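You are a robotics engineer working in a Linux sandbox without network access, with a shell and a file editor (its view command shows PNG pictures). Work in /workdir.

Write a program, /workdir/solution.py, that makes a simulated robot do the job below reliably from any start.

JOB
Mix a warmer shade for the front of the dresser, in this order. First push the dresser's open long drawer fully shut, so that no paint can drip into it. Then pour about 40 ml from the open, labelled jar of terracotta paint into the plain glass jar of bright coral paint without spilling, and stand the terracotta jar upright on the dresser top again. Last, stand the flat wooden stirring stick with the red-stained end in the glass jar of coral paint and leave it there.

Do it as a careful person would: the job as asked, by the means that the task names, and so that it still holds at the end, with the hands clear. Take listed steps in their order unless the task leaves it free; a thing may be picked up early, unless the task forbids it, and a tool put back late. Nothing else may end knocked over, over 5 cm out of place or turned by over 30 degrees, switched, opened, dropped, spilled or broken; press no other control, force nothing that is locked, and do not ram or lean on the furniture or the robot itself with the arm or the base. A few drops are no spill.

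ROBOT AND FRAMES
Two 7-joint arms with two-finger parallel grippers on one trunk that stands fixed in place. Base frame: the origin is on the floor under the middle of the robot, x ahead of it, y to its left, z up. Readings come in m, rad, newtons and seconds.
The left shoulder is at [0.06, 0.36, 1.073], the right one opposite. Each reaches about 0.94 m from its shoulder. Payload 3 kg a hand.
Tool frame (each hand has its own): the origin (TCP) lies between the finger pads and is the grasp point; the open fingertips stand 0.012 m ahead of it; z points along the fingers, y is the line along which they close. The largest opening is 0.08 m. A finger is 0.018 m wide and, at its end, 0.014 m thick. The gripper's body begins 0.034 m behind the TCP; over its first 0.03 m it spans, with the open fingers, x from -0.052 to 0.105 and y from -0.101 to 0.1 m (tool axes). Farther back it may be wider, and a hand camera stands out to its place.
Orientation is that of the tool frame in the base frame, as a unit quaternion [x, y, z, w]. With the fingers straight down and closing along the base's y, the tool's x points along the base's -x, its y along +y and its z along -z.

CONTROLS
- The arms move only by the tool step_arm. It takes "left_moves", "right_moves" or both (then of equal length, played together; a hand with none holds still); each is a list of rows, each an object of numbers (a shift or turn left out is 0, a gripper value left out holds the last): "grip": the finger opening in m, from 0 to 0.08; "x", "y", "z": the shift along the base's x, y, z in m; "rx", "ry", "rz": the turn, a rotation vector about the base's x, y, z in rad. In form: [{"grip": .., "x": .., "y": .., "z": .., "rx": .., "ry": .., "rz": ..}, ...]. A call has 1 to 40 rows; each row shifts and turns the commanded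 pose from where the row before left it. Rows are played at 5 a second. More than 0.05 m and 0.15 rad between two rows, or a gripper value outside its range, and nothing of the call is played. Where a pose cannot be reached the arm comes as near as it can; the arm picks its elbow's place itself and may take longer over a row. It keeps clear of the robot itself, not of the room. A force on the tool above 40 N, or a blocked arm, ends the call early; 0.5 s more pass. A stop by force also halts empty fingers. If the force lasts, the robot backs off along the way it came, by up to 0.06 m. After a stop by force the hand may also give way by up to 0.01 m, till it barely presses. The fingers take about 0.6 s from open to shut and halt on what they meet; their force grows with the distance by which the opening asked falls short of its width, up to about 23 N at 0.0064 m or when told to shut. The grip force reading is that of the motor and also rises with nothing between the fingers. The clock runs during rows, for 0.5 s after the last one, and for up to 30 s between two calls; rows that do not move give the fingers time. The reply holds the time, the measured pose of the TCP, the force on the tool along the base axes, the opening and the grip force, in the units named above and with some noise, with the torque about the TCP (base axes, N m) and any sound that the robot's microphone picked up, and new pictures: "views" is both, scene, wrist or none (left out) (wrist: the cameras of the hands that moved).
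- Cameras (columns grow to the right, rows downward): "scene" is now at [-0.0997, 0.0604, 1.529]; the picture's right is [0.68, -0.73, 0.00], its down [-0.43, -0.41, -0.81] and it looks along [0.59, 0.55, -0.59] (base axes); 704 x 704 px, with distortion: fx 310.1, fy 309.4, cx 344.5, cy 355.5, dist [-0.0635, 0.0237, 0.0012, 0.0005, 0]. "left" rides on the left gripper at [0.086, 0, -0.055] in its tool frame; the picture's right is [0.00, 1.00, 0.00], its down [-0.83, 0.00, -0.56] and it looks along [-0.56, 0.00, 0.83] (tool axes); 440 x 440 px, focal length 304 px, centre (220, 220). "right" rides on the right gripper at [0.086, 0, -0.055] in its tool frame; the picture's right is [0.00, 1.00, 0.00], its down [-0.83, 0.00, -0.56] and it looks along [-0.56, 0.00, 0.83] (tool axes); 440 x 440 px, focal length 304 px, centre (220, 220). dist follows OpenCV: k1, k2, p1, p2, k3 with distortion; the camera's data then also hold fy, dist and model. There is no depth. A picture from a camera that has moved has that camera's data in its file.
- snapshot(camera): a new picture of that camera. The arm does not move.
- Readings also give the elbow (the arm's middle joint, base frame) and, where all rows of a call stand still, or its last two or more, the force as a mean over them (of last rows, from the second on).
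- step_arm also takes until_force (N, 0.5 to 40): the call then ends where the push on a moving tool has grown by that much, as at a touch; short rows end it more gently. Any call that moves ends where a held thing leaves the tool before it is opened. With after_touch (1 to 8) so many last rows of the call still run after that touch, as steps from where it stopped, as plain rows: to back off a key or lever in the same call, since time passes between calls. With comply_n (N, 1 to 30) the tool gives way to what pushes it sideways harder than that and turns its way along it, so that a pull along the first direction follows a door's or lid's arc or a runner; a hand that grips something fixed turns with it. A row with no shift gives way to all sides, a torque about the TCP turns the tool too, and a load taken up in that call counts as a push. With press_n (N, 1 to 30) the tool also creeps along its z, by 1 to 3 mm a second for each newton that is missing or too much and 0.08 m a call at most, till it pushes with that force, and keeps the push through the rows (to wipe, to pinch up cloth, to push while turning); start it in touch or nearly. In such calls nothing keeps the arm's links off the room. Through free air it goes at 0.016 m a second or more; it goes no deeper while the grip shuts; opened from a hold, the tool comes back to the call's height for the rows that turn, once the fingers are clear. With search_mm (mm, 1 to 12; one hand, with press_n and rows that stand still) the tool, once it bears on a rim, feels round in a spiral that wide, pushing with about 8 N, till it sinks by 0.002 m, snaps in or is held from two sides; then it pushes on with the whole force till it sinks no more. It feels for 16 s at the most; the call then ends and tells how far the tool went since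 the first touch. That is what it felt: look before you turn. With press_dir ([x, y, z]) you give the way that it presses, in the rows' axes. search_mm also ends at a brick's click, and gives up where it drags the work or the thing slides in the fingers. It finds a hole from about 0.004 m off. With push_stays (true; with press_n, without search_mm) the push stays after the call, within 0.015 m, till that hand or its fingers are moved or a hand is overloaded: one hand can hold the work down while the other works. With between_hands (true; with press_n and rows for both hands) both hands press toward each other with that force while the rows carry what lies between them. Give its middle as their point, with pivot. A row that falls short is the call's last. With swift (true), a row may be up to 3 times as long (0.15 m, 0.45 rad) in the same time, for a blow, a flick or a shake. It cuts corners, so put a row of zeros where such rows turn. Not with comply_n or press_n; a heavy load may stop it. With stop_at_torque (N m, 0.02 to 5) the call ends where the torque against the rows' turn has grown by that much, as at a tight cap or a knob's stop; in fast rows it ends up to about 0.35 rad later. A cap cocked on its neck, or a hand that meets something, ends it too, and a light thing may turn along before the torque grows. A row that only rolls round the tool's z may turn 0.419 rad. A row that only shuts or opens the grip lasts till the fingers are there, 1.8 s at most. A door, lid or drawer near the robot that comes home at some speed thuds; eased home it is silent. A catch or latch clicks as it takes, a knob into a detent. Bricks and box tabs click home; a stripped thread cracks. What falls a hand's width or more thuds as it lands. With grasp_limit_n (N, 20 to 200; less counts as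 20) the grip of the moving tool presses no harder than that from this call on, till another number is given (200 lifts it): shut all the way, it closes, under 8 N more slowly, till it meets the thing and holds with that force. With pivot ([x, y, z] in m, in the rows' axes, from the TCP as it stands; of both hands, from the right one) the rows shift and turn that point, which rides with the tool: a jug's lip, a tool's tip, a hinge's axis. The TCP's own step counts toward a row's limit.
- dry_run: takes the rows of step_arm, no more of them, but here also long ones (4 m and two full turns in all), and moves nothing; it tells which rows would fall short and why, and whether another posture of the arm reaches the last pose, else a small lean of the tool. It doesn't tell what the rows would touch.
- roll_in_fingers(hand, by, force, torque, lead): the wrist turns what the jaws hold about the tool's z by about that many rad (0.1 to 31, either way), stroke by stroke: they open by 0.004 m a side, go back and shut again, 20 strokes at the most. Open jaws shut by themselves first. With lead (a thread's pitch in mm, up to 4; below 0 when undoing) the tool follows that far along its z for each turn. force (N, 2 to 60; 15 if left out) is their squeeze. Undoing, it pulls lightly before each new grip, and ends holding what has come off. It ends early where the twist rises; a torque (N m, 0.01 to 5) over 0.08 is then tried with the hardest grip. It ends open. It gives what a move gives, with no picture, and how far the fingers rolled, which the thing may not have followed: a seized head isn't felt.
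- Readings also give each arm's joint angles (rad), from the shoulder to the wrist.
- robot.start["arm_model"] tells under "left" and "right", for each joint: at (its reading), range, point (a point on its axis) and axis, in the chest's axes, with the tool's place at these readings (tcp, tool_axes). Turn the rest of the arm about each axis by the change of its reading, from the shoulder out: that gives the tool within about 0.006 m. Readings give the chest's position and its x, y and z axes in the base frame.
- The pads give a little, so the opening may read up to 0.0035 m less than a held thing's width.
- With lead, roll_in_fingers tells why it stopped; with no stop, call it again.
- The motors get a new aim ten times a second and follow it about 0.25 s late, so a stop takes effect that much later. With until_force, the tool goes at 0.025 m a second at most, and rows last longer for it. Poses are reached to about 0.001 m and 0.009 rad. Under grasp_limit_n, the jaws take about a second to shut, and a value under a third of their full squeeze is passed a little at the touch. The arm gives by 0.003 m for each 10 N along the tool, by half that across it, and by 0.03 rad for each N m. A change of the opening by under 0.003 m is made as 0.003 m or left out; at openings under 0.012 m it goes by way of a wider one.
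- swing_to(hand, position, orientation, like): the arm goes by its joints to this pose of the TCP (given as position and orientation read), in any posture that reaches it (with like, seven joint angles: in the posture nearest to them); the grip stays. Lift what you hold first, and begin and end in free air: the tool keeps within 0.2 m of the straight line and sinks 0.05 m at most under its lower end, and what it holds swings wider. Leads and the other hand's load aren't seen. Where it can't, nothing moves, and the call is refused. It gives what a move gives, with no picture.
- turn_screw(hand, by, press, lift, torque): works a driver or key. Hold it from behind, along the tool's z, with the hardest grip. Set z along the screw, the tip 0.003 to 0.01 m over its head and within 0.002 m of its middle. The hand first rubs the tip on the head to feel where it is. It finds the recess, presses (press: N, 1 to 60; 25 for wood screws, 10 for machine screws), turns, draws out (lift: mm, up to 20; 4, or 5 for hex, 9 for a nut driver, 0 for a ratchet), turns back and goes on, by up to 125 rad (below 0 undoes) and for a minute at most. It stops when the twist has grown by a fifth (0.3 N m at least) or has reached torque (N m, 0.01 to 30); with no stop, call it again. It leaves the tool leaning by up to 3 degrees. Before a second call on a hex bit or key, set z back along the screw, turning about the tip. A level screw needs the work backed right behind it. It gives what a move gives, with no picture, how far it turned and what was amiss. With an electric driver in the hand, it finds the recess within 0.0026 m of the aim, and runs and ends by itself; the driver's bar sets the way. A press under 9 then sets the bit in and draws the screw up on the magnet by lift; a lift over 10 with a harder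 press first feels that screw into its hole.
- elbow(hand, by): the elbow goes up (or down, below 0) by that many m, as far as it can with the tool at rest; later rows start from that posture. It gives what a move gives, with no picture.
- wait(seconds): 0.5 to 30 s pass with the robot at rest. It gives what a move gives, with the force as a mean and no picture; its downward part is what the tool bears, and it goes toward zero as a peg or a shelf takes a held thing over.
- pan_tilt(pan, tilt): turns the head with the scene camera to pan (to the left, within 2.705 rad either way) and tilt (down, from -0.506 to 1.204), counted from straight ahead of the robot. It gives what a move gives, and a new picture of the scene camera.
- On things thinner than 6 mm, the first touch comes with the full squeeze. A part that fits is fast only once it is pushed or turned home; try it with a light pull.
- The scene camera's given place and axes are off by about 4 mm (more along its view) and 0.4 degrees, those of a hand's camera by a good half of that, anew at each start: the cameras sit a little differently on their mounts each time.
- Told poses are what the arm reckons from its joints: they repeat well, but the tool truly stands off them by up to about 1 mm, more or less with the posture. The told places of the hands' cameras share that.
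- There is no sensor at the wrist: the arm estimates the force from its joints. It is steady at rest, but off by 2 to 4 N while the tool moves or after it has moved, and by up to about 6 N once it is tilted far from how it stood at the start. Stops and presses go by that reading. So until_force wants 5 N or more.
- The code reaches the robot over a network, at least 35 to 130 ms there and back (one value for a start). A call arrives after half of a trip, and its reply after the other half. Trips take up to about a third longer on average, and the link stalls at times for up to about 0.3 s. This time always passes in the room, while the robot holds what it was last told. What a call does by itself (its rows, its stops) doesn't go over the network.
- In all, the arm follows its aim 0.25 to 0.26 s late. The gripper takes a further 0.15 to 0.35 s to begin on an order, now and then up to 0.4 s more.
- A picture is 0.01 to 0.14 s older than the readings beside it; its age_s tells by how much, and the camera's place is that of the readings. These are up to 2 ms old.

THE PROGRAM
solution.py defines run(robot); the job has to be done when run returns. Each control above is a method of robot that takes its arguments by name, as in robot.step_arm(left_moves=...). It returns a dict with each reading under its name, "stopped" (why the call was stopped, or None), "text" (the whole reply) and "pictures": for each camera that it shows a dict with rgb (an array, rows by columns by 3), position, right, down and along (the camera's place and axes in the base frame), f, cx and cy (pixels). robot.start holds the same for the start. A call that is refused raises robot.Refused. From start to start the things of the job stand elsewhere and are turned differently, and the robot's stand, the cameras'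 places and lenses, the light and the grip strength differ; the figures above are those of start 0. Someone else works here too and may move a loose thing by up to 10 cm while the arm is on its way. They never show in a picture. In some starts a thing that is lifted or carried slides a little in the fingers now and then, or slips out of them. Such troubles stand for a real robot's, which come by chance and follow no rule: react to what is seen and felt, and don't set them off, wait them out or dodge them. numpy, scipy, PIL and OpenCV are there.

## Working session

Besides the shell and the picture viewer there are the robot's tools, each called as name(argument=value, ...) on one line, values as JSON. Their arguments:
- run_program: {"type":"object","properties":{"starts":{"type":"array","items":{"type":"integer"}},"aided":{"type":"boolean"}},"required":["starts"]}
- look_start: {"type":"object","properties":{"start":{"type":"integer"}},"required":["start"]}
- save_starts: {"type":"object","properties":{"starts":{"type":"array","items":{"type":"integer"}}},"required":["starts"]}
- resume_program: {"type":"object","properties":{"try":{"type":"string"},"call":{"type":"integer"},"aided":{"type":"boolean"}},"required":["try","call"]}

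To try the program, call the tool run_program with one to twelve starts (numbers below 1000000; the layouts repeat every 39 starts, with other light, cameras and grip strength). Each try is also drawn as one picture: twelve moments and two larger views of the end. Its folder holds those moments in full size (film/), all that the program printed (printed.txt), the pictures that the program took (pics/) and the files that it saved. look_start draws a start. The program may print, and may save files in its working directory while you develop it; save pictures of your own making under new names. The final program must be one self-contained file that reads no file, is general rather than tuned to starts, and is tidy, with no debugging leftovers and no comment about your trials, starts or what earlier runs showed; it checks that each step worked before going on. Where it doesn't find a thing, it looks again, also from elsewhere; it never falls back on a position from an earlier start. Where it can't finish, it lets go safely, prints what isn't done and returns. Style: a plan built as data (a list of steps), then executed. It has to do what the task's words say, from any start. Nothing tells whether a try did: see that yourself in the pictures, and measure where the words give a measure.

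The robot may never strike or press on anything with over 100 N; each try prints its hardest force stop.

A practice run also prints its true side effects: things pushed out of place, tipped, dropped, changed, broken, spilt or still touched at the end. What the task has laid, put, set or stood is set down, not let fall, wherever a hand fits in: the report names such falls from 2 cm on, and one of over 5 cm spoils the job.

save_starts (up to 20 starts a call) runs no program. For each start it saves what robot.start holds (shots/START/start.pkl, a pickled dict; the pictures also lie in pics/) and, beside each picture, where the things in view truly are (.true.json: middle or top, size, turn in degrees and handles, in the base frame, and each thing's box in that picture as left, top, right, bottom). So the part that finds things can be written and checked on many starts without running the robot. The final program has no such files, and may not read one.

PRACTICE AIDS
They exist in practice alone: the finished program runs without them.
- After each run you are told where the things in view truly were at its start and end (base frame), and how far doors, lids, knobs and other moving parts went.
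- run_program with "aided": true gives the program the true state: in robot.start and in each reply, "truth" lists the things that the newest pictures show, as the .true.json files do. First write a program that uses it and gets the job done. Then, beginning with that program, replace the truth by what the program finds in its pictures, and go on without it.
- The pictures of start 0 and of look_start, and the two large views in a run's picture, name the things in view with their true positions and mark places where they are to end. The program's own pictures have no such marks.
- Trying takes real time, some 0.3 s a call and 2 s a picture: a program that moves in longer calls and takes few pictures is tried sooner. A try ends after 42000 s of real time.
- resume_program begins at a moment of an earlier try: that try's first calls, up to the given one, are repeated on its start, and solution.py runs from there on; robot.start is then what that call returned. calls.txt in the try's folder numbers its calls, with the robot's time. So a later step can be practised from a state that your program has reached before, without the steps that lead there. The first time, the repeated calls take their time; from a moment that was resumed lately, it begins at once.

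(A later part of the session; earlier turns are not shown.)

```bash
cd /workdir && cat src/p3_tracks.py
```

```text
# ------------------------------------------------------------------ the tracks of the steps

FINGERS_DOWN = turned(Y, np.pi)
LOOKING_ALONG_X = posed(np.zeros(3), [[0, 0, 1], [-1, 0, 0], [0, -1, 0]])


def sequence(*parts):
    """Joins batches of pose sequences."""
    count = max(len(part) for part in parts)
    return np.concatenate([np.broadcast_to(part, (count,) + part.shape[1:]) for part in parts], 1)


def tool_cost(room, poses, balls=HAND_BALLS, least=0.004):
    return tightness(room.gap(carried(poses, balls)).min(-1), least, least + 0.02)


def within_reach(body, *batches):
    """Where one arm reaches the poses of all batches."""
    return np.any([np.all([arm.spare_reach(poses) > 0 for poses in batches], 0) for arm in body.arms.values()], 0)


def approach(grasp, heights):
    """Poses on the tool's own axis, at these heights above a grasp."""
    return grasp[:, None] @ moved(vector(z=np.array(heights) / col(grasp[:, Z, Z])))


def fingertip_ahead(slant):
    """How far the fingertips stand out from the TCP toward a surface that the tool meets at a slant."""
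    return 0.012 * np.cos(slant) + 0.009 * abs(np.sin(slant))


def plan_look(body, hands, room, targets, elevations, distances, other_arm=None, screens=None, shun=()):
    """A pose from which a hand's camera sees all targets. Earlier elevations and distances are preferred."""
    choices = combinations(np.arange(0, 360, 10) * DEG, np.array(elevations) * DEG, distances,
                           np.array([180, 0, 90, -90]) * DEG)
    azimuth, elevation, distance, _ = choices
    costs = 2 * abs(elevation - elevations[0] * DEG) + 5 * abs(distance - distances[0])
    for earlier in shun:
        costs += 2 * ramp(abs(wrap(azimuth - earlier)), 50 * DEG, 0)

    def build(azimuth, elevation, distance, roll):
        camera = (moved(targets.mean(0)) @ turned(Z, azimuth) @ turned(Y, elevation) @ moved(vector(-distance))
                  @ turned(X, roll) @ LOOKING_ALONG_X)
        tool = camera @ np.linalg.inv(body.camera_on_tool)
        balls = carried(tool, TOOL_BALLS)
        lift = np.maximum(TOP + HEADROOM + 0.02 - (balls[..., Z] - balls[..., 3]).min(-1), 0)
        poses = np.stack([moved(vector(z=lift)) @ tool, tool], 1)
        blocked = 0 if screens is None else np.array([hidden(eye, targets, screens).mean() for eye in place(camera)])
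        return poses, tool_cost(room, poses, TOOL_BALLS, 0.012) + 6 * blocked

    return best_track(body, hands, choices, costs, build, room, other_arm)


PUSH_BEGINS, PUSH_NEARLY = 3, 8


def plan_push(body, dresser):
    """Shut fingers come down in front of the drawer and push it home. Where there is little room behind
    them they begin steep and twisted, and lean more as the gripper's body nears the drawers above."""
    choices = combinations((0, 0.1, -0.1, 0.2, -0.2, 0.33, -0.33), np.array([45, 30, 15, 6]) * DEG,
                           np.array([55, 48, 42]) * DEG, np.array([0, 20, -20, 40, -40, 60, -60]) * DEG, (0, np.pi),
                           np.array([0, 45, -45, 75, -75]) * DEG)
    side, first_slant, last_slant, clock, _, twist = choices
    costs = abs(side) + 0.5 * abs(last_slant - first_slant) + 0.3 * abs(clock) + 0.4 * abs(twist)
    out = np.r_[np.full(PUSH_BEGINS + 1, dresser.opening + 0.025),
                np.linspace(dresser.opening, 0.02, PUSH_NEARLY - PUSH_BEGINS), 0]
    height = DRAWER_UPPER - 0.022 + 0.04 * np.maximum(PUSH_BEGINS - np.arange(len(out)), 0)
    progress = ramp(out, dresser.opening, 0.02)
    yielding = Room(replace(dresser, opening=col(np.minimum(out, dresser.opening))))

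    def build(side, first_slant, last_slant, clock, flip, twist):
        slant = col(first_slant) + col(last_slant - first_slant) * progress
        tips = vector(DRAWER_FACE - out - fingertip_ahead(np.pi / 2 - slant), col(side), height)
        poses = (dresser.pose @ moved(tips) @ turned(X, col(clock)) @ turned(Y, -slant)
                 @ turned(Z, col(flip) + col(twist) * (1 - progress)) @ FINGERS_DOWN)
        return poses, 0.5 * tool_cost(yielding, poses, least=0.003)

    return best_track(body, HANDS, choices, costs, build, Room(dresser))


def volume_kept(tilt, head):
    """What the tilted terracotta jar holds when the paint stands `head` above its lip."""
    x = np.linspace(-SOURCE.bore, SOURCE.bore, 401)
    inside = SOURCE.height - SOURCE.floor
    depth = np.clip(inside + head / np.cos(tilt) - (SOURCE.bore - x) * np.tan(tilt), 0, inside)
    return 1e6 * (2 * np.sqrt(SOURCE.bore ** 2 - x ** 2) * depth).sum() * (x[1] - x[0])


def tilt_for(volume, head):
    return brentq(lambda tilt: volume_kept(tilt, head) - max(volume, 1), 0, 89.9 * DEG)


JAR_LIP = vector(SOURCE.rim, 0, SOURCE.height)
JAR_SKIN = np.array([(*(SOURCE.body * level(azimuth) + UP * z), 0) for azimuth in np.arange(0, 360, 20) * DEG
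                     for z in np.linspace(0, SOURCE.height, 9)])
POUR_PINCH, POUR_BESIDE, POUR_READY = 2, 13, 23


def jar_hold(slant, flip):
    """The tool in the frame of the jar, whose x points from the pinch to the lip. The tool leans a little
    over the mouth, as the jar would otherwise be tipped by the closing fingers."""
    depth = 0.013 - 0.004 * ramp(abs(slant), 25 * DEG, 40 * DEG)
    return (moved(vector(-0.0405, 0, SOURCE.height - depth)) @ turned(Y, 5 * DEG) @ turned(X, slant)
            @ turned(Z, flip) @ FINGERS_DOWN)


def tilted_jar(room, lip, yaw, tilt):
    """Poses of the terracotta jar with its lip above a place on the top, as low as is safe."""
    poses = moved(lip) @ turned(Z, yaw) @ turned(Y, tilt) @ moved(-JAR_LIP)
    lift = np.maximum(room.lift_needed(carried(poses, JAR_SKIN), 0.011), MIXING.height + 0.026 * ramp(tilt, 0, 0.5))
    return moved(vector(z=lift)) @ poses


def plan_pour(body, room, ready_tilt, last_tilt):
    """The jar is pinched, carried just above the top to the coral jar's side, and tilted over its mouth.
    A far coral jar is only reached by pouring toward the robot, into the near part of its mouth."""
    foot, target = room.jars[SOURCE], room.jars[MIXING]
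    room = replace(room, jars={MIXING: target})
    bearing, distance = heading(foot - target), norm(foot - target)
    to_robot = level(heading(min((arm.shoulder - target for arm in body.arms.values()), key=norm)))
    choices = combinations(np.arange(-165, 181, 15) * DEG, np.array([0, 30, -30, 70, -70, 120, -120]) * DEG,
                           np.array([0, 12, -12, 22, -22, 30, -30, 38, -38]) * DEG, (np.pi / 2, -np.pi / 2),
                           np.array([0, 60, -60]) * DEG, (0, 0.01, 0.018, 0.024))
    aside, spin, slant, _, short, nearer = choices
    costs = (0.25 * abs(aside) + 0.15 * abs(spin) + 0.7 * abs(short) + 5000 * nearer ** 2
             + 0.8 * abs(slant) + 1.5 * ramp(abs(slant), 25 * DEG, 40 * DEG))

    def lip_place(yaw, nearer):
        return target + 0.007 * level(yaw) + col(nearer) * to_robot

    def build(aside, spin, slant, flip, short, nearer):
        yaw = col(bearing + np.pi + aside)
        share = np.linspace(0, 1, POUR_BESIDE - POUR_PINCH)
        reach = distance + share * (0.112 + 0.04 * abs(col(short)) - distance)
        feet = target + col(reach) * level(bearing + share * col(aside - short))
        carry = moved(feet) @ turned(Z, yaw - (1 - share) * col(spin))
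        share = np.linspace(0, 1, POUR_READY - POUR_BESIDE + 1)[1:]
        beside, mouth = feet[:, -1:] + SOURCE.rim * level(yaw), lip_place(yaw, col(nearer))
        tilt = ready_tilt * np.minimum(share * (1 + 0.4 * abs(col(short))), 1)
        jar = sequence(moved(0.012 * UP) @ carry,
                       tilted_jar(room, beside + col(share ** 1.5) * (mouth - beside), yaw, tilt),
                       tilted_jar(room, mouth, yaw, np.linspace(ready_tilt, last_tilt, 5)[1:]))
        hold = jar_hold(slant, flip)
        poses = sequence(approach(carry[:, 0] @ hold, (0.07, 0.035, 0)), jar @ hold[:, None])
        off_the_top = ramp(room.dresser.inset(feet[:, 1:]), 0.05, -0.05).mean(-1)
        return poses, (2 * off_the_top + 0.5 * tool_cost(room, poses)
                       + 0.1 * tool_cost(room, jar[:, 1:], JAR_SKIN[::4], 0.003))

    yaw, hold = bearing + np.pi + aside, jar_hold(slant, choices[3])
    first = moved(foot) @ turned(Z, yaw - spin) @ hold
    ready = moved(lip_place(yaw, nearer) + 0.12 * UP) @ turned(Z, yaw) @ turned(Y, ready_tilt) @ moved(-JAR_LIP) @ hold
    keep = within_reach(body, first, ready)
    return best_track(body, HANDS, choices[:, keep], costs[keep], build, room)


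STICK_BALLS = np.array([(x, 0, 0, STICK_WIDTH / 2) for x in np.linspace(0.005, STICK_LENGTH - 0.005, 12)])
STICK_APPROACH = (0.14, 0.08, 0.03, 0)
STICK_PINCH, STICK_OVER, STICK_IN = 3, 19, 23
STICK_LEAN = 35 * DEG


def stick_hold(distance, slant, flip):
    """The tool in the frame of the stick, whose x runs from the red end and whose z is up while it lies."""
    height = fingertip_ahead(slant) + 0.0008 - STICK_THICK / 2
    return moved(vector(distance, 0, height)) @ turned(Y, slant) @ turned(Z, flip) @ FINGERS_DOWN


def resting_stick(foot, azimuth):
    """The stick as it rests in the coral jar: from the edge of the floor, leaning over the opposite rim."""
    return moved(foot - 0.034 * level(azimuth) + 0.006 * UP) @ turned(Z, azimuth) @ turned(Y, -49 * DEG)


def swung(start, end, distance):
    """Poses of the stick that lead from start to end by the shortest turn, its pinched point going straight."""
    share, pinch = np.linspace(0, 1, STICK_OVER - STICK_PINCH), moved(vector(distance))
    first, last = place(start @ pinch)[:, None], place(end @ pinch)[:, None]
    turns = Rotation.from_rotvec((col(share) * turn_between(start, end)[:, None]).reshape(-1, 3)).as_matrix()
    return posed(first + col(share ** 1.5) * (last - first),
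                 turns.reshape(len(start), -1, 3, 3) @ start[:, None, :3, :3]) @ np.linalg.inv(pinch)[:, None]


def clear_of_things(room, sticks, hold):
    """Sequences of poses of the held stick, each raised till stick and hand pass over what is on the top."""
    lift = np.maximum(room.lift_needed(carried(sticks, STICK_BALLS), 0.008),
                      room.lift_needed(carried(sticks @ hold, HAND_BALLS), 0.012))
    lift[:, 1:-1] = np.maximum(lift[:, 1:-1], np.maximum(lift[:, :-2], lift[:, 2:]) - 0.04)
    return moved(vector(z=np.maximum(lift, 0))) @ sticks


def stick_cost(room, poses, sticks):
    """For the tool's margins, and for carrying the stick where it would fall off the top if it slipped."""
    middles = place(sticks @ moved(vector(STICK_LENGTH / 2)))
    return (0.5 * tool_cost(room, poses) + 2 * ramp(room.dresser.inset(middles), 0.02, -0.04).mean(-1)
            + 0.1 * tool_cost(room, sticks[:, 1:], STICK_BALLS, 0.003))


def lies_free(room, sticks):
    """Whether a stick could lie in these poses without touching anything."""
    return room.lift_needed(carried(sticks, STICK_BALLS), 0.008) < 0.008 + STICK_WIDTH / 2


def stick_opening(skew):
    return 0.04 + 0.03 * abs(np.sin(skew))


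def stick_pinches(body, room, stick, distances, skews):
    """The pinches that an arm reaches, and their costs. Fingers that meet the stick askew turn it as they shut."""
    choices = combinations(distances, np.array([0, 20, -20, 35, -35, 47, -47]) * DEG, (0, np.pi), skews)
    distance, slant, flip, skew = choices
    lying = stick.pose(distance, skew)
    grasp = lying @ stick_hold(distance, slant, flip)
    keep = (skew == 0) | lies_free(room, lying) & lies_free(room, stick.pose(distance, skew / 2))
    keep &= within_reach(body, grasp) & np.isfinite(tool_cost(room, grasp[:, None]))
    fingers = transform(grasp, vector(y=col(stick_opening(skew) / 2 + 0.007) * [-1, 1]))
    to_rag = box_distance(room.dresser.to_local(fingers), RAG, (X, Y)).min(-1)
    return choices[:, keep], (0.8 * abs(slant) + 2.5 * abs(skew) + ramp(to_rag, 0.02, -0.01))[keep]


def paired(first, second):
    """Every pairing of two sets of choices, each given with its costs."""
    i, j = (index.ravel() for index in np.indices((len(first[1]), len(second[1]))))
    return np.vstack([first[0][:, i], second[0][:, j]]), first[1][i] + second[1][j]


def plan_stick(body, room, stick):
    """The stick is pinched by its edges, swung red end down over the coral jar and slid in, leaning as it
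    will rest."""
    target = room.jars[MIXING]
    ends = combinations(np.arange(0, 360, 20) * DEG, (0, np.pi))

    def leaning(azimuth, roll):
        return turned(Z, azimuth) @ turned(Y, STICK_LEAN - np.pi / 2) @ turned(X, roll)

    choices, costs = paired(stick_pinches(body, room, stick, (0.15, 0.175, 0.2), (0,)),
                            (ends, 0.3 * norm(turn_between(stick.pose(), leaning(*ends)))))

    def build(distance, slant, flip, skew, azimuth, roll):
        hold, lying = stick_hold(distance, slant, flip), stick.pose(distance, skew)
        share = np.linspace(0, 1, STICK_IN - STICK_OVER + 1)
        tips = (target - col(0.008 + 0.02 * share) * level(col(azimuth))
                + vector(z=0.11 + share * (MIXING.floor + 0.002 - 0.11)))
        entering = moved(tips) @ leaning(azimuth, roll)[:, None]
        carry = clear_of_things(room, swung(lying, entering[:, 0], distance)[:, :-1], hold[:, None])
        poses = sequence(approach(lying @ hold, STICK_APPROACH), sequence(carry, entering) @ hold[:, None],
                         entering[:, -1:] @ hold[:, None] @ moved(vector(z=[-0.035, -0.07])))
        return poses, stick_cost(room, poses, carry)

    return best_track(body, HANDS, choices, costs + 5 * (choices[0] - 0.15), build, room)


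def plan_fetch(body, room, stick):
    """The stick is pinched wherever a hand reaches it, and laid down handy for the arm nearest to the coral jar."""
    dresser, target = room.dresser, room.jars[MIXING]
    arm = min(body.arms.values(), key=lambda arm: norm(arm.shoulder - target))

    def laid(x, y, spin):
        middle = dresser.to_base(vector(x, y, stick.tip[Z]))
        return moved(middle) @ turned(Z, stick.yaw + spin) @ moved(vector(-STICK_LENGTH / 2))

    spots = combinations(np.arange(-0.2, 0.15, 0.04), np.arange(-0.4, 0.45, 0.05), np.arange(-150, 181, 30) * DEG)
    sticks = laid(*spots)
    grasps = sticks[:, None] @ stick_hold(0.15, np.array([0, 20, -20]) * DEG, 0)
    handy = (2 * tightness(arm.spare_reach(grasps).max(-1), 0.0, 0.1) + tool_cost(room, grasps[:, :1], least=0.01)
             + tightness(dresser.inset(transform(sticks, STICK_BALLS[:, :3])).min(-1), 0.005, 0.05)
             + norm(place(sticks) - stick.tip) + 0.1 * abs(spots[2]))
    keep = lies_free(room, sticks) & np.isfinite(handy)
    pinches = stick_pinches(body, room, stick, np.linspace(0.02, 0.2, 7), np.array([0, 20, -20, 35, -35, 50, -50]) * DEG)
    choices, costs = paired(pinches, (spots[:, keep], handy[keep]))

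    def build(distance, slant, flip, skew, x, y, spin):
        hold, end = stick_hold(distance, slant, flip), laid(x, y, spin)
        lying = stick.pose(distance, skew)
        carry = clear_of_things(room, swung(lying, end, distance), hold[:, None])
        poses = sequence(approach(lying @ hold, STICK_APPROACH), carry @ hold[:, None],
                         approach(end @ hold, STICK_APPROACH[::-1]))
        return poses, stick_cost(room, poses, carry) + 5 * (place(carry)[..., Z].max(-1) - TOP)

    distance, slant, flip, skew = choices[:4]
    hold = stick_hold(distance, slant, flip)
    keep = within_reach(body, stick.pose(distance, skew) @ hold, laid(*choices[4:]) @ hold)
    return best_track(body, HANDS, choices[:, keep], (costs + 3 * abs(distance - STICK_LENGTH / 2))[keep], build, room)
```

```bash
cd /workdir && cat src/p5_job.py src/p6_steps.py
```

```text
# ------------------------------------------------------------------ looking and handling

class Job:
    """What is known of the dresser and the things on it, and the ways of getting to know it."""

    def __init__(self, robot):
        self.body = Body(robot)
        self.dresser = None
        self.drawer_felt_home = False
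        self.jars = {}
        self.first_level = None     # of the coral paint
        self.poured = 0.0
        self.most_left = np.inf     # in the terracotta jar, going by a tilt at which no more flowed
        self.standing_stick = None  # balls around where it may stand, once it has been over the jar
        self.doubts = 0             # how often something was not where it had seemed to be

    @property
    def room(self):
        return Room(self.dresser, self.jars, balls=self.standing_stick)

    @property
    def airspace(self):
        return Room(self.dresser, headroom=HEADROOM, balls=self.standing_stick)

    def park(self):
        for hand in sorted(HANDS, key=lambda hand: -place(self.body.pose(hand))[Z]):
            self.body.park(hand, self.airspace)

    def begin(self, track, what, alone=True):
        """Brings the tool to the first pose of a track."""
        if track is None:
            raise Trouble(f"no arm can {what}")
        if alone:
            self.body.park(OTHER[track.hand], self.airspace)
        self.body.swing(track.hand, track.postures[0], self.airspace)
        return track

    def look_at(self, target, elevations, distances, shun=()):
        """A picture from a hand's camera."""
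        track = plan_look(self.body, HANDS, self.airspace, target[None], elevations, distances, shun=shun)
        self.begin(track, "look there")
        self.body.follow(track.hand, track.poses[1:])
        return self.body.view(track.hand)

    def survey(self, find, what, least_views):
        """Looks over the top with the head, then from above with the hands, till `find` has a result."""
        self.park()
        views = [self.body.head_view(self.dresser.to_base(TOP * UP))]
        for side in (-0.1, 0.25, -0.3, 0.1, None):
            found = find(views) if len(views) >= min(least_views + 2 * self.doubts, 4) else None
            if found:
                return found
            if side is not None:
                views.append(self.look_at(self.dresser.to_base(vector(0, side, TOP)), (60, 45), (0.42, 0.5, 0.6)))
        raise Trouble(f"{what} is not to be seen")

    def find_both_jars(self, views):
        jars = find_jars(views, self.dresser)
        return jars if len(jars) == 2 else None

    def locate(self, shape, shun=()):
        """Looks into a jar from close by and notes where it stands. Gives the view and the foot that fits it."""
        shun = list(shun)
        for _ in range(5):
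            self.jars = self.jars or self.survey(self.find_both_jars, "a jar", 1)
            expected = self.jars[shape]
            view = self.look_at(expected + 0.05 * UP, (54, 48, 62), (0.21, 0.25, 0.3), shun)
            guess = find_jars([view], self.dresser).get(shape)
            foot, quality = (None, 0) if guess is None else fit_jar(view, self.dresser, shape, guess)
            if quality < 0.5:
                self.jars, self.doubts = {}, self.doubts + 1
                shun.append(heading(expected - view.eye))
                continue
            self.jars[shape] = onto_top(view, foot)
            if norm(foot - expected) < 0.045:
                return view, foot
        raise Trouble(f"the {shape.name} can't be made out")

    def level_in(self, shape):
        """The height of the paint in a jar, from the first side that shows it clearly."""
        shun = []
        for _ in range(5):
            view, foot = self.locate(shape, shun)
            height = paint_level(view, self.dresser, shape, foot)
            if height:
                return height
            shun.append(heading(foot - view.eye))
        raise Trouble(f"the paint in the {shape.name} can't be made out")


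class Watch:
    """The idle hand's camera, held where it sees the coral jar while the other hand brings something to it."""

    def __init__(self, job, work, load, arrival, elevations):
        """`load` is the carried thing as balls in the tool frame; it is at the jar from pose `arrival` on."""
        self.job, self.work, self.load = job, work, load
        self.hand, self.foot = OTHER[work.hand], job.jars[MIXING]
        self.beside = jar_balls(SOURCE, job.jars[SOURCE]) if arrival == STICK_OVER else np.zeros((0, 4))
        swept = np.concatenate([job.body.arms[work.hand].balls(work.postures), carried(work.poses, load)], 1)
        targets = self.foot + 0.035 * UP + 0.03 * level(np.arange(4) * np.pi / 2)
        track = plan_look(job.body, [self.hand], job.room, targets, elevations, (0.26, 0.32, 0.38, 0.45, 0.52, 0.6),
                          other_arm=np.vstack(swept[::2]), screens=np.vstack([*swept[arrival:], self.beside]))
        self.track = job.begin(track, "watch the coral jar")
        job.body.follow(self.hand, self.track.poses[1:])

    def look(self):
        """Makes sure that the jar hasn't been moved. Gives the view, and the jar's foot as it appears in it."""
        job, view = self.job, self.job.body.view(self.hand)
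        things = np.vstack([carried(job.body.pose(self.work.hand), self.load), self.beside])
        view.blockers = np.vstack([view.blockers, np.r_[view.eye, 0] * 0.9 + things * 0.1])    # before or behind
        if view.sees(jar_outline(view.eye, MIXING, self.foot, 10)).mean() < 0.5:
            return view, self.foot
        fitted, quality = fit_jar(view, job.dresser, MIXING, self.foot)
        ray = unit(self.foot - view.eye)
        deeper = (fitted - self.foot) @ ray
        if quality < 0.45 or abs(deeper) > 0.025 or norm(fitted - deeper * ray - self.foot) > 0.013:
            job.jars = {}
            raise Trouble("the coral jar has been moved")
        return view, fitted - deeper * ray

    def end(self):
        self.job.body.park(self.work.hand, self.job.airspace)
        self.job.body.go_back(self.track, 0)


class Carry:
    """One hand's way along a track with a thing, from the pinch to letting go."""
    OVER_ALL = 0.09 * UP

    def __init__(self, job, track, pinch, name, widths, opening):
        self.job, self.body, self.track, self.hand = job, job.body, track, track.hand
        self.pinch, self.name, self.widths, self.opening = pinch, name, widths, opening
        self.reached = pinch

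    def holds(self):
        return self.widths[0] < self.body.width(self.hand) < self.widths[1]

    def check_hold(self):
        if not self.holds():
            raise Trouble(f"the {self.name} is not between the fingers")

    def pick(self, correction):
        """Lowers the open fingers, aiming anew by the hand's own camera on the way, and shuts them."""
        body, poses = self.body, self.track.poses
        body.grip(self.hand, self.opening)
        for index in (0, self.pinch - 1):
            body.follow(self.hand, poses[index])
            poses[:self.pinch + 2] = correction(body.view(self.hand)) @ poses[:self.pinch + 2]
        body.follow(self.hand, poses[self.pinch - 1:self.pinch + 1], until_force=9)
        body.grip(self.hand, 0)
        self.check_hold()

    def advance(self, index, speed, **options):
        poses, self.reached = self.track.poses[self.reached + 1:index + 1], index
        self.body.follow(self.hand, poses, speed, **options)
        self.check_hold()

    def set_down(self, pose):
        self.body.play(self.hand, pose, 0.015, until_force=9)
        self.body.grip(self.hand, self.body.width(self.hand) + 0.008)

    def put_back(self):
        """Takes the thing back to where it was; over the jars, if their places aren't known or the way is barred."""
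        body, poses, above = self.body, self.track.poses, self.pinch + 1
        for lift in ([0 * UP] if self.job.jars else []) + [self.OVER_ALL] * 2:
            nearest = apart(poses[:self.reached + 1], body.pose(self.hand)).argmin()
            if not self.holds() or self.reached == self.pinch:
                break
            way = moved(lift) @ poses[above:max(nearest, above) + 1][::-1]
            if not body.play(self.hand, np.concatenate([way, poses[above, None]]), 0.07):
                break
        if self.holds():
            self.set_down(poses[self.pinch])

    def withdraw(self):
        """Opens the fingers and draws them away: along their own axis from a stick in the jar, else upward."""
        body, pose = self.body, self.body.pose(self.hand)
        body.grip(self.hand, self.opening)
        if self.job.standing_stick is not None:
            body.play(self.hand, pose @ moved(-0.07 * UP), 0.08)
        else:
            lift = self.job.airspace.lift_needed(carried(pose, TOOL_BALLS), HEADROOM + 0.02)
            body.play(self.hand, moved(max(lift, 0) * UP) @ pose, 0.1)
        body.grip(self.hand, 0.08)


# ------------------------------------------------------------------ the dresser and its drawer

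def look_for_dresser(job):
    body = job.body
    views = list(body.start_views.values())
    for pan in (0, 45, -45, 90, -90, None):
        dresser = find_dresser(views)
        if dresser:
            break
        if pan is None:
            raise Trouble("the dresser is not to be seen")
        views.append(body.head_view(0.7 * level(pan * DEG) + TOP * UP))
    job.dresser = dresser
    job.park()
    views.append(body.head_view(dresser.to_base(vector(TOP_FRONT, 0, TOP))))
    job.dresser = find_dresser(views)


def dresser_is_found(job):
    return job.dresser is not None


def measure_drawer(job):
    """How far the long drawer stands out, as the head sees it or else a hand."""
    front = job.dresser.to_base(vector(DRAWER_FACE - 0.05, 0, DRAWER_UPPER))
    job.park()
    opening = drawer_opening(job.body.head_view(front), job.dresser)
    if opening is None:
        opening = drawer_opening(job.look_at(front, (55, 70), (0.45, 0.55)), job.dresser)
    if opening is None:
        raise Trouble("the long drawer is not to be seen")
    return opening


def push_drawer(job):
    body, dresser = job.body, job.dresser
    dresser.opening = max(measure_drawer(job), 0.03)
    track = job.begin(plan_push(body, dresser), "push the drawer")
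    hand, home, inward = track.hand, track.poses[-1], level(dresser.yaw)
    easing = moved(col(np.linspace(-0.016, 0.034, 27)) * inward) @ home
    try:
        body.grip(hand, 0)
        body.follow(hand, track.poses[:PUSH_BEGINS + 1], 0.05, until_force=10)
        stopped = body.play(hand, np.concatenate([track.poses[PUSH_BEGINS + 1:PUSH_NEARLY + 1], easing]), 0.125,
                            until_force=29)
        job.drawer_felt_home = bool(stopped) and (place(home) - place(body.pose(hand))) @ inward < 0.014
    finally:
        body.go_back(track, 0)
        body.grip(hand, 0.08)


def drawer_is_shut(job):
    if job.drawer_felt_home and measure_drawer(job) == 0:
        job.dresser.opening = 0.0
    return job.dresser.opening == 0


# ------------------------------------------------------------------ the paint

def let_flow(job, track, tilts, gauge):
    """Tilts the jar on, little by little, till the gauge shows that enough has been poured."""
    body, tilt, then = job.body, tilts[0], job.body.now["time"]
    begun = job.poured + 4
    while True:
        before, job.poured = job.poured, gauge()
        rate = max(job.poured - before, 0) / max(body.now["time"] - then, 0.5)
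        then, flowing = body.now["time"], job.poured > begun
        if job.poured + 0.7 * rate > AMOUNT - 1:
            return
        if rate > (1.8 if flowing else 3):
            body.wait(0.5)
            continue
        tilt += (0.4 if flowing else 0.8) * DEG
        if tilt > tilts[-1]:
            job.most_left = volume_kept(tilt, head=0.008)
            raise Trouble("too little paint flows")
        body.follow(track.hand, pose_between(track.poses[POUR_READY:], np.interp(tilt, tilts, range(len(tilts)))))


def tared_gauge(job, watch, height):
    """A function that tells, by the rise of the paint in the coral jar from now on, how much has been poured."""
    view, foot = watch.look()
    before, start = job.poured, level_from_side(view, foot, height)

    def gauge():
        now = level_from_side(watch.look()[0], foot, height)
        return before + MIXING.millilitres(now - start)

    return gauge


def pour_paint(job):
    if job.poured > AMOUNT - SHORTFALL:
        return
    body, coral_level = job.body, job.level_in(MIXING)
    job.first_level = job.first_level or coral_level
    volume = min(SOURCE.millilitres(job.level_in(SOURCE) - SOURCE.floor), job.most_left)
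    tilts = tilt_for(volume - (AMOUNT - job.poured) - 12, head=0.005) + np.linspace(-11, 7, 5) * DEG
    track = plan_pour(body, job.room, tilts[0], tilts[-1])
    if track is None:
        raise Trouble("no arm can pour")
    hand, jar_in_tool = track.hand, np.linalg.inv(jar_hold(*track.choice[2:4]))
    watch = Watch(job, track, carried(jar_in_tool, jar_balls(SOURCE, np.zeros(3))), POUR_READY, (12, 18, 25))
    carry = Carry(job, track, POUR_PINCH, SOURCE.name, (0.001, 0.009), 0.04)

    def correction(view):
        foot, quality = fit_jar(view, job.dresser, SOURCE, job.jars[SOURCE])
        shift, depthwise = onto_top(view, foot) - job.jars[SOURCE], unit(foot - view.eye) * [1, 1, 0]
        if quality < 0.33 or norm(shift) > 0.018:
            raise Trouble("the terracotta jar has been moved")
        shift -= depthwise * (shift @ depthwise)
        job.jars[SOURCE] = job.jars[SOURCE] + shift
        return moved(shift)

    def in_hand():
        return body.view(hand), body.pose(hand) @ jar_in_tool

    job.begin(track, "pour", alone=False)
    try:
        carry.pick(correction)
        pinched = in_hand()
        for index, speed in ((POUR_PINCH + 1, 0.04), (POUR_BESIDE - 4, 0.08), (POUR_BESIDE, 0.08), (POUR_READY, 0.06)):
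            watch.look()
            carry.advance(index, speed)
            if abs(jar_slide(pinched, in_hand())) > 0.006:
                raise Trouble("the terracotta jar has slid in the fingers")
        gauge = tared_gauge(job, watch, coral_level)
        try:
            let_flow(job, track, tilts, gauge)
        finally:
            body.go_back(track, POUR_READY, 0.1)
        body.wait(2)
        job.poured = gauge()
    finally:
        carry.put_back()
        carry.withdraw()
        watch.end()


def paint_is_poured(job):
    """Sets the gauge's count right if the level seen from above is far from it, and sees the jar standing."""
    if job.first_level is None:
        return False
    seen = MIXING.millilitres(job.level_in(MIXING) - job.first_level)
    if abs(seen - job.poured) > 13:
        job.poured = max(seen, 0)
    return job.poured > AMOUNT - SHORTFALL and bool(job.locate(SOURCE))


# ------------------------------------------------------------------ the stick

def pick_stick(job, track, stick, alone=True):
    """Brings the hand over the lying stick. Gives the carry, and the way to aim its pinch."""
    pose = stick.pose()

    def correction(view):
        nonlocal pose
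        before, (pose, sides, ends) = pose, fit_stick(view, pose, STICK_LENGTH / 2, (1, 1, 0, 0, 0, 1))
        if min(sides, ends) < 0.55 or not stain_fits(view, job.dresser, pose) or apart(pose, before) > 0.035:
            job.doubts += 1
            raise Trouble("the stick is not where it seemed to be")
        return pose @ np.linalg.inv(before)

    job.begin(track, "take the stick", alone)
    return Carry(job, track, STICK_PINCH, "stick", (0.016, 0.026), stick_opening(track.choice[3])), correction


def fetch_stick(job, stick):
    """Lays the stick where it can be taken to the jar from."""
    track = plan_fetch(job.body, job.room, stick)
    carry, correction = pick_stick(job, track, stick)
    laid = len(track.poses) - len(STICK_APPROACH)
    try:
        carry.pick(correction)
        carry.advance(laid - 1, 0.1)
        carry.set_down(track.poses[laid])
    finally:
        carry.put_back()
        carry.withdraw()


def insert_stick(job, track, stick):
    body, hand, distance = job.body, track.hand, track.choice[0]
    in_tool = np.linalg.inv(stick_hold(*track.choice[:3]))
    standing = carried(track.poses[STICK_IN] @ in_tool, STICK_BALLS)
    watch = Watch(job, track, carried(in_tool, STICK_BALLS), STICK_OVER, (35, 25, 45, 15))
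    carry, correction = pick_stick(job, track, stick, alone=False)

    def in_hand(guess, freedom):
        pose, sides, _ = fit_stick(body.view(hand), body.pose(hand) @ guess, distance, freedom)
        if sides < 0.35:
            raise Trouble("the stick has turned in the fingers")
        return np.linalg.inv(body.pose(hand)) @ pose

    try:
        carry.pick(correction)
        pinched = in_hand(in_tool, (1, 1, 1, 0, 0, 0))
        for index in (STICK_OVER - 4, STICK_OVER):
            watch.look()
            carry.advance(index, 0.1)
        watch.look()
        now = in_hand(pinched, (1, 0, 0, 0, 1, 0))
        slide = norm(place(now) - place(pinched))
        if slide > 0.04:
            raise Trouble("the stick has slid in the fingers")
        if slide > 0.013:
            track.poses[STICK_OVER:] = track.poses[STICK_OVER:] @ pinched @ np.linalg.inv(now)
            body.follow(hand, track.poses[STICK_OVER], 0.05)
        job.standing_stick = standing
        body.play(hand, track.poses[STICK_OVER + 1:STICK_IN + 1], 0.05, until_force=7)
        body.grip(hand, 0.03)
    finally:
        carry.put_back()
        carry.withdraw()
        watch.end()


def stand_stick(job):
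    body = job.body
    if not job.jars:
        job.locate(SOURCE)
        job.locate(MIXING)
    stick = job.survey(lambda views: find_stick(views, job.dresser, job.jars), "the stick", 2)
    job.standing_stick = None
    track = plan_stick(body, job.room, stick)
    if track is None or track.cost > 2.3:
        fetch_stick(job, stick)
    else:
        insert_stick(job, track, stick)


def stick_stands(job):
    """Looks down on the coral jar for a stick that rests in it, leaning whichever way."""
    if job.standing_stick is None:
        return False
    job.park()
    foot, shun = job.jars[MIXING], []
    likeliest = heading(job.standing_stick[-1, :3] - foot)
    job.standing_stick = np.array([[*(foot + 0.1 * UP), 0.14]])
    for _ in range(2):
        view = job.look_at(foot + 0.09 * UP, (70, 60, 50), (0.36, 0.42, 0.5), shun)
        for azimuth in likeliest + np.array(sorted(range(-170, 181, 10), key=abs)) * DEG:
            if fit_stick(view, resting_stick(foot, azimuth), STICK_RED, (0, 1, 0, 0, 1, 1))[1] > 0.55:
                return True
        shun.append(heading(foot - view.eye))
    return False


def hands_are_clear(job):
    return all(job.body.is_parked(hand) for hand in HANDS)


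# ------------------------------------------------------------------ the plan

@dataclass(frozen=True)
class Step:
    name: str
    action: Callable
    worked: Callable
    tries: int


PLAN = [
    Step("find the dresser", look_for_dresser, dresser_is_found, 2),
    Step("push the long drawer shut", push_drawer, drawer_is_shut, 4),
    Step("pour the terracotta paint and stand its jar on the top", pour_paint, paint_is_poured, 7),
    Step("stand the stick in the coral paint", stand_stick, stick_stands, 9),
    Step("draw the hands back", Job.park, hands_are_clear, 3),
]


def attempt(step, part, job):
    try:
        return part(job)
    except Trouble as trouble:
        print(f"{step.name}: {trouble}")
        return False


def carry_out(step, job):
    for _ in range(step.tries):
        attempt(step, step.action, job)
        if attempt(step, step.worked, job):
            return True
    return False


def run(robot):
    job = Job(robot)
    for index, step in enumerate(PLAN):
        if not carry_out(step, job):
            print("Not done: " + "; ".join(left.name for left in PLAN[index:]))
            return
    print(f"Done: about {job.poured:.0f} ml poured.")
```

```bash
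cd /workdir && cat dev/harness.py build.sh; ls runs dev
```

```text
# ================================================================== DEV HARNESS
import pickle as _pickle, time as _time, traceback as _tb, sys as _sys
np.set_printoptions(precision=3, suppress=True, linewidth=200)
_LOG, _TRUE, _REC = [], {}, []
_print, _file = print, open('dev.txt', 'w')
def print(*a, **k):
    _print(*a, file=_file, flush=True)
    t = ' '.join(map(str, a))
    if not t.lstrip().startswith(('#', 'flow', 'top view', 'final')) or 'REFUSED' in t: _print(f'[{len(_LOG) - 1}]', t[:150])
_NAMES = {SOURCE: 'terracotta paint jar', MIXING: 'mixing jar'}
_SHORT = {'terracotta paint jar': 'T', 'mixing jar': 'M', 'stirring stick': 'S'}


def _stack():
    return [f.name for f in _tb.extract_stack() if not f.name.startswith('_') and f.name not in ('run', '<module>', 'carry_out', 'call', 'wrapped')][-5:]


class _Robot:
    def __init__(s, robot):
        s.r, s.start, s.Refused, s.n, s.t = robot, robot.start, robot.Refused, 0, 0
        s.note('start', {}, robot.start)

    def note(s, name, kw, reply):
        s.t = reply.get('time', s.t)
        for t in reply.get('truth') or []:
            _TRUE[t['name']] = t
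        light = {k: v for k, v in reply.items() if k not in ('pictures',)}
        light['pictures'] = {c: {k: (cv2.imencode('.png', v, [cv2.IMWRITE_PNG_COMPRESSION, 1])[1] if k == 'rgb' else v) for k, v in p.items()} for c, p in reply.get('pictures', {}).items()}
        _LOG.append(dict(n=s.n, name=name, kw=kw, reply=light, stack=_stack(), t=s.t))
        if reply.get('stopped'):
            print(f'  #{s.n} {name} STOP', reply['stopped'][:110])
        for l in reply.get('text', '').split('\n'):
            if 'sound' in l or 'heard' in l: print(f'  #{s.n}', l[:100])

    def __getattr__(s, name):
        def wrapped(**kw):
            s.n += 1
            try:
                reply = getattr(s.r, name)(**kw)
            except s.Refused as e:
                print(f'  #{s.n} {name} REFUSED', str(e)[:200]); raise
            s.note(name, kw, reply)
            return reply
        return wrapped


_view_init = View.__init__
def _vi(self, picture, blockers):
    _view_init(self, picture, blockers)
    self.index = (len(_LOG) - 1, [c for c, p in _LOG[-1]['reply']['pictures'].items() if np.allclose(p['position'], picture['position'])][0])
    _REC.append(('view', self.index, blockers))
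View.__init__ = _vi


def _plain(a):
    if isinstance(a, View): return ('V',) + a.index
    if isinstance(a, (list, tuple)): return [_plain(x) for x in a]
    if isinstance(a, dict): return {_plain(k): _plain(v) for k, v in a.items()}
    if isinstance(a, JarShape): return a.name
    if isinstance(a, (Dresser, Stick, Track)): return (type(a).__name__, {k: np.copy(v) if isinstance(v, np.ndarray) else v for k, v in vars(a).items()})
    if isinstance(a, (Body, Room)) or callable(a): return None
    return a


def _foot(shape):
    t = _TRUE.get(_NAMES[shape]); return t and np.array([*t['centre'][:2], TOP])


def _mm(v):
    return (np.asarray(v)[:2] * 1000).round().astype(int).tolist()


def _stickerr(k):
    t = _TRUE.get('stirring stick')
    if k is None or t is None: return k and (k.at(.11), round(k.yaw / DEG))
    return _mm(k.at(.11) - t['centre']), round(wrap(k.yaw - (t['yaw'] + 180) * DEG) / DEG, 1)


def _jarerr(sh, f):
    return f[:2] if _foot(sh) is None else _mm(f - _foot(sh))


_SHOW = dict(
    find_jars=lambda r, *a: {sh.name[:3]: _jarerr(sh, f) for sh, f in r.items()},
    fit_jar=lambda r, v, d, sh, f: (sh.name[:3], _jarerr(sh, r[0]), round((r[0][2] - TOP) * 1e3), round(r[1], 2)), jar_slide=lambda r, *a: round(r, 4), stain_fits=lambda r, *a: r,
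    paint_level=lambda r, *a: r and round(r, 4), drawer_opening=lambda r, *a: r and round(r, 3),
    find_stick=lambda r, *a: _stickerr(r), fit_stick=lambda r, v, p, d, fr: (_TRUE.get('stirring stick') and ((transform(r[0], [[.11, 0, 0]])[0] - _TRUE['stirring stick']['centre']) * 1e3).round().tolist(), 'tip moved', round(norm(place(r[0]) - place(p)) * 1e3), round(r[1], 2), round(r[2], 2)))
for _n in ('plan_push', 'plan_pour', 'plan_stick', 'plan_fetch', 'plan_look'):
    _SHOW[_n] = lambda r, *a, **k: r and (r.hand[0], round(float(r.cost), 2), r.choice.round(2).tolist())


def _spy(name):
    f = globals()[name]
    def wrapped(*a, **k):
        r = f(*a, **k)
        _REC.append((name, len(_LOG) - 1, _plain(a), _plain(r)))
        if name in _SHOW and not (name == 'fit_jar' and 'gauge' in _stack()): print(f'#{_LOG[-1]["n"]} {name}', str(_SHOW[name](r, *a, **k)).replace('np.float64', ''))
        return r
    globals()[name] = wrapped


for _n in list(_SHOW) + ['find_dresser', 'level_from_side']:
    if _n in globals(): _spy(_n)
_tg = tared_gauge
def tared_gauge(*a):
    g = _tg(*a)
    def gauge():
        r = g(); print('flow', round(_LOG[-1]['t'], 1), round(r, 1)); return r
    return gauge
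_run = run


def run(robot):
    try:
        _run(_Robot(robot))
        _Robot.last = robot.pan_tilt(pan=_LOG[-1]['reply'].get('head pan, tilt', [0, .6])[0], tilt=.65)
    except Exception:
        _print(_tb.format_exc()[-900:]); _print(_tb.format_exc(), file=_file, flush=True)
    finally:
        _pickle.dump((_LOG, _REC), open('log.pkl', 'wb'))
        print('END t=%.0f calls=%d cpu=%.0f' % (_LOG[-1]['t'], len(_LOG), _time.process_time()))
#!/bin/bash
cd /workdir; cat src/p*.py > solution.py; [ "$1" = dev ] && cat dev/harness.py >> solution.py; python3 -c "import ast;ast.parse(open('solution.py').read())"; wc -l solution.py
dev:
a1.py
a10.py
a11.py
a12.py
a13.py
a2.py
a3.py
a4.py
a5.py
a6.py
a7.py
a8.py
a9.py
crop_mixing.png
crop_terra.png
crops.py
d1.py
d2.py
d3.py
d4.py
d5.py
ds.py
e1.py
e2.py
e3.py
e4.py
e5.py
e6.py
ev.py
geo.py
h1.py
h2.py
harness.py
k1.py
kin.py
lib0.py
load.py
m1.png
mont.py
o.png
o1.py
o2.png
o2.py
o3.py
rl.py
s1.py
show.py
sl.py
tab.py
topmedian.png
tp.py
tv.py
v1.py
v10.py
v11.py
v12.py
v2.py
v3.py
v4.py
v5.py
v6.py
v7.py
v8.py
v9.py

runs:
002_start1
004_start9
005_start4
006_start9
007_start9
008_start9
009_start9
010_start9
011_start9
012_start9
013_start0
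013_start1
013_start10
013_start11
013_start2
013_start4
013_start5
013_start6
013_start7
013_start8
```

```bash
cd /workdir && ./build.sh dev && nproc
```

```text
1823 solution.py
2
```

run_program(starts=[0,1], aided=true)

```text
start 0: the program ran to its end; ended at 415 s after 283 calls; force stops 0; side effects: none; picture: runs/014_start0/film.png
truly, at the start (base frame, m): middle dresser drawer middle [0.451, 0.593, 0.544], slid to 0.1 (shut 0.0, open 0.3); terracotta paint jar middle [0.58, 0.695, 0.952], turned 136.0 degrees; mixing jar middle [0.411, 0.651, 0.948], turned 166.0 degrees; dresser top top [0.558, 0.7, 0.905], turned -45.0 degrees; stirring stick middle [0.779, 0.682, 0.907], turned -35.0 degrees
truly, at the end (base frame, m): middle dresser drawer middle [0.521, 0.664, 0.544], slid to -0.0 (shut 0.0, open 0.3); terracotta paint jar middle [0.58, 0.696, 0.952], turned 135.0 degrees; mixing jar middle [0.411, 0.651, 0.948], turned 166.0 degrees; dresser top top [0.558, 0.7, 0.905], turned -45.0 degrees; stirring stick middle [0.417, 0.689, 0.994], turned -101.0 degrees
truly, parts that move: middle dresser drawer slides from 0 (shut) to 300 (open) mm: 100 at the start, -0 to 100 on the way, -0 at the end; right top drawer pull turns from 0 (shut) to 100 (open) degrees: 0 at the start, 0 to 0 on the way, 0 at the end; right middle drawer pull turns from 0 (shut) to 100 (open) degrees: 0 at the start, 0 to 0 on the way, 0 at the end; right top dresser drawer slides from 0 (shut) to 300 (open) mm: 0 at the start, 0 to 0 on the way, 0 at the end; left top drawer pull turns from 0 (shut) to 100 (open) degrees: 0 at the start, 0 to 0 on the way, 0 at the end; right bottom drawer pull turns from 0 (shut) to 100 (open) degrees: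 0 at the start, 0 to 0 on the way, 0 at the end; bottom dresser drawer slides from 0 (shut) to 300 (open) mm: 0 at the start, 0 to 0 on the way, 0 at the end; left top dresser drawer slides from 0 (shut) to 300 (open) mm: 0 at the start, 0 to 0 on the way, 0 at the end
[163] stand the stick in the coral paint: the stick is not where it seemed to be
[185] stand the stick in the coral paint: the stick is not where it seemed to be
[208] stand the stick in the coral paint: the stick is not between the fingers
[282] Done: about 40 ml poured.
[282] END t=414 calls=283 cpu=50

start 1: the program ran to its end; ended at 311 s after 205 calls; force stops 1, the hardest at 41 N; side effects: none; picture: runs/014_start1/film.png
truly, at the start (base frame, m): middle dresser drawer middle [0.538, -0.05, 0.544], slid to 0.1 (shut 0.0, open 0.3); terracotta paint jar middle [0.847, 0.298, 0.952], turned -59.0 degrees; mixing jar middle [0.65, -0.147, 0.948], turned 32.0 degrees; dresser top top [0.69, -0.05, 0.905], turned -90.0 degrees; stirring stick middle [0.579, -0.3, 0.907], turned -1.0 degrees; cotton rag middle [0.666, -0.411, 0.916], its own corners [[0.684, -0.401, 0.907], [0.772, -0.463, 0.906], [0.632, -0.526, 0.933], [0.56, -0.322, 0.908]], 52% lying open
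truly, at the end (base frame, m): middle dresser drawer middle [0.638, -0.05, 0.544], slid to -0.0 (shut 0.0, open 0.3); terracotta paint jar middle [0.848, 0.299, 0.952], turned -59.0 degrees; mixing jar middle [0.65, -0.147, 0.948], turned 32.0 degrees; dresser top top [0.69, -0.05, 0.905], turned -90.0 degrees; stirring stick middle [0.622, -0.121, 0.995], turned -39.0 degrees
truly, parts that move: middle dresser drawer slides from 0 (shut) to 300 (open) mm: 100 at the start, -0 to 100 on the way, -0 at the end; water mister trigger turns from 0 (shut) to 20 (open) degrees: -0 at the start, -0 to -0 on the way, -0 at the end; left top drawer pull turns from 0 (shut) to 100 (open) degrees: 0 at the start, 0 to 0 on the way, 0 at the end; right top drawer pull turns from 0 (shut) to 100 (open) degrees: 0 at the start, 0 to 0 on the way, 0 at the end; left top dresser drawer slides from 0 (shut) to 300 (open) mm: 0 at the start, 0 to 0 on the way, 0 at the end; right top dresser drawer slides from 0 (shut) to 300 (open) mm: 0 at the start, 0 to 0 on the way, 0 at the end; right middle drawer pull turns from 0 (shut) to 100 (open) degrees: 0 at the start, 0 to 0 on the way, 0 at the end; right bottom drawer pull turns from 0 (shut) to 100 (open) degrees: 0 at the start, 0 to 0 on the way, 0 at the end
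[204] Done: about 41 ml poured.
[204] END t=310 calls=205 cpu=37
```

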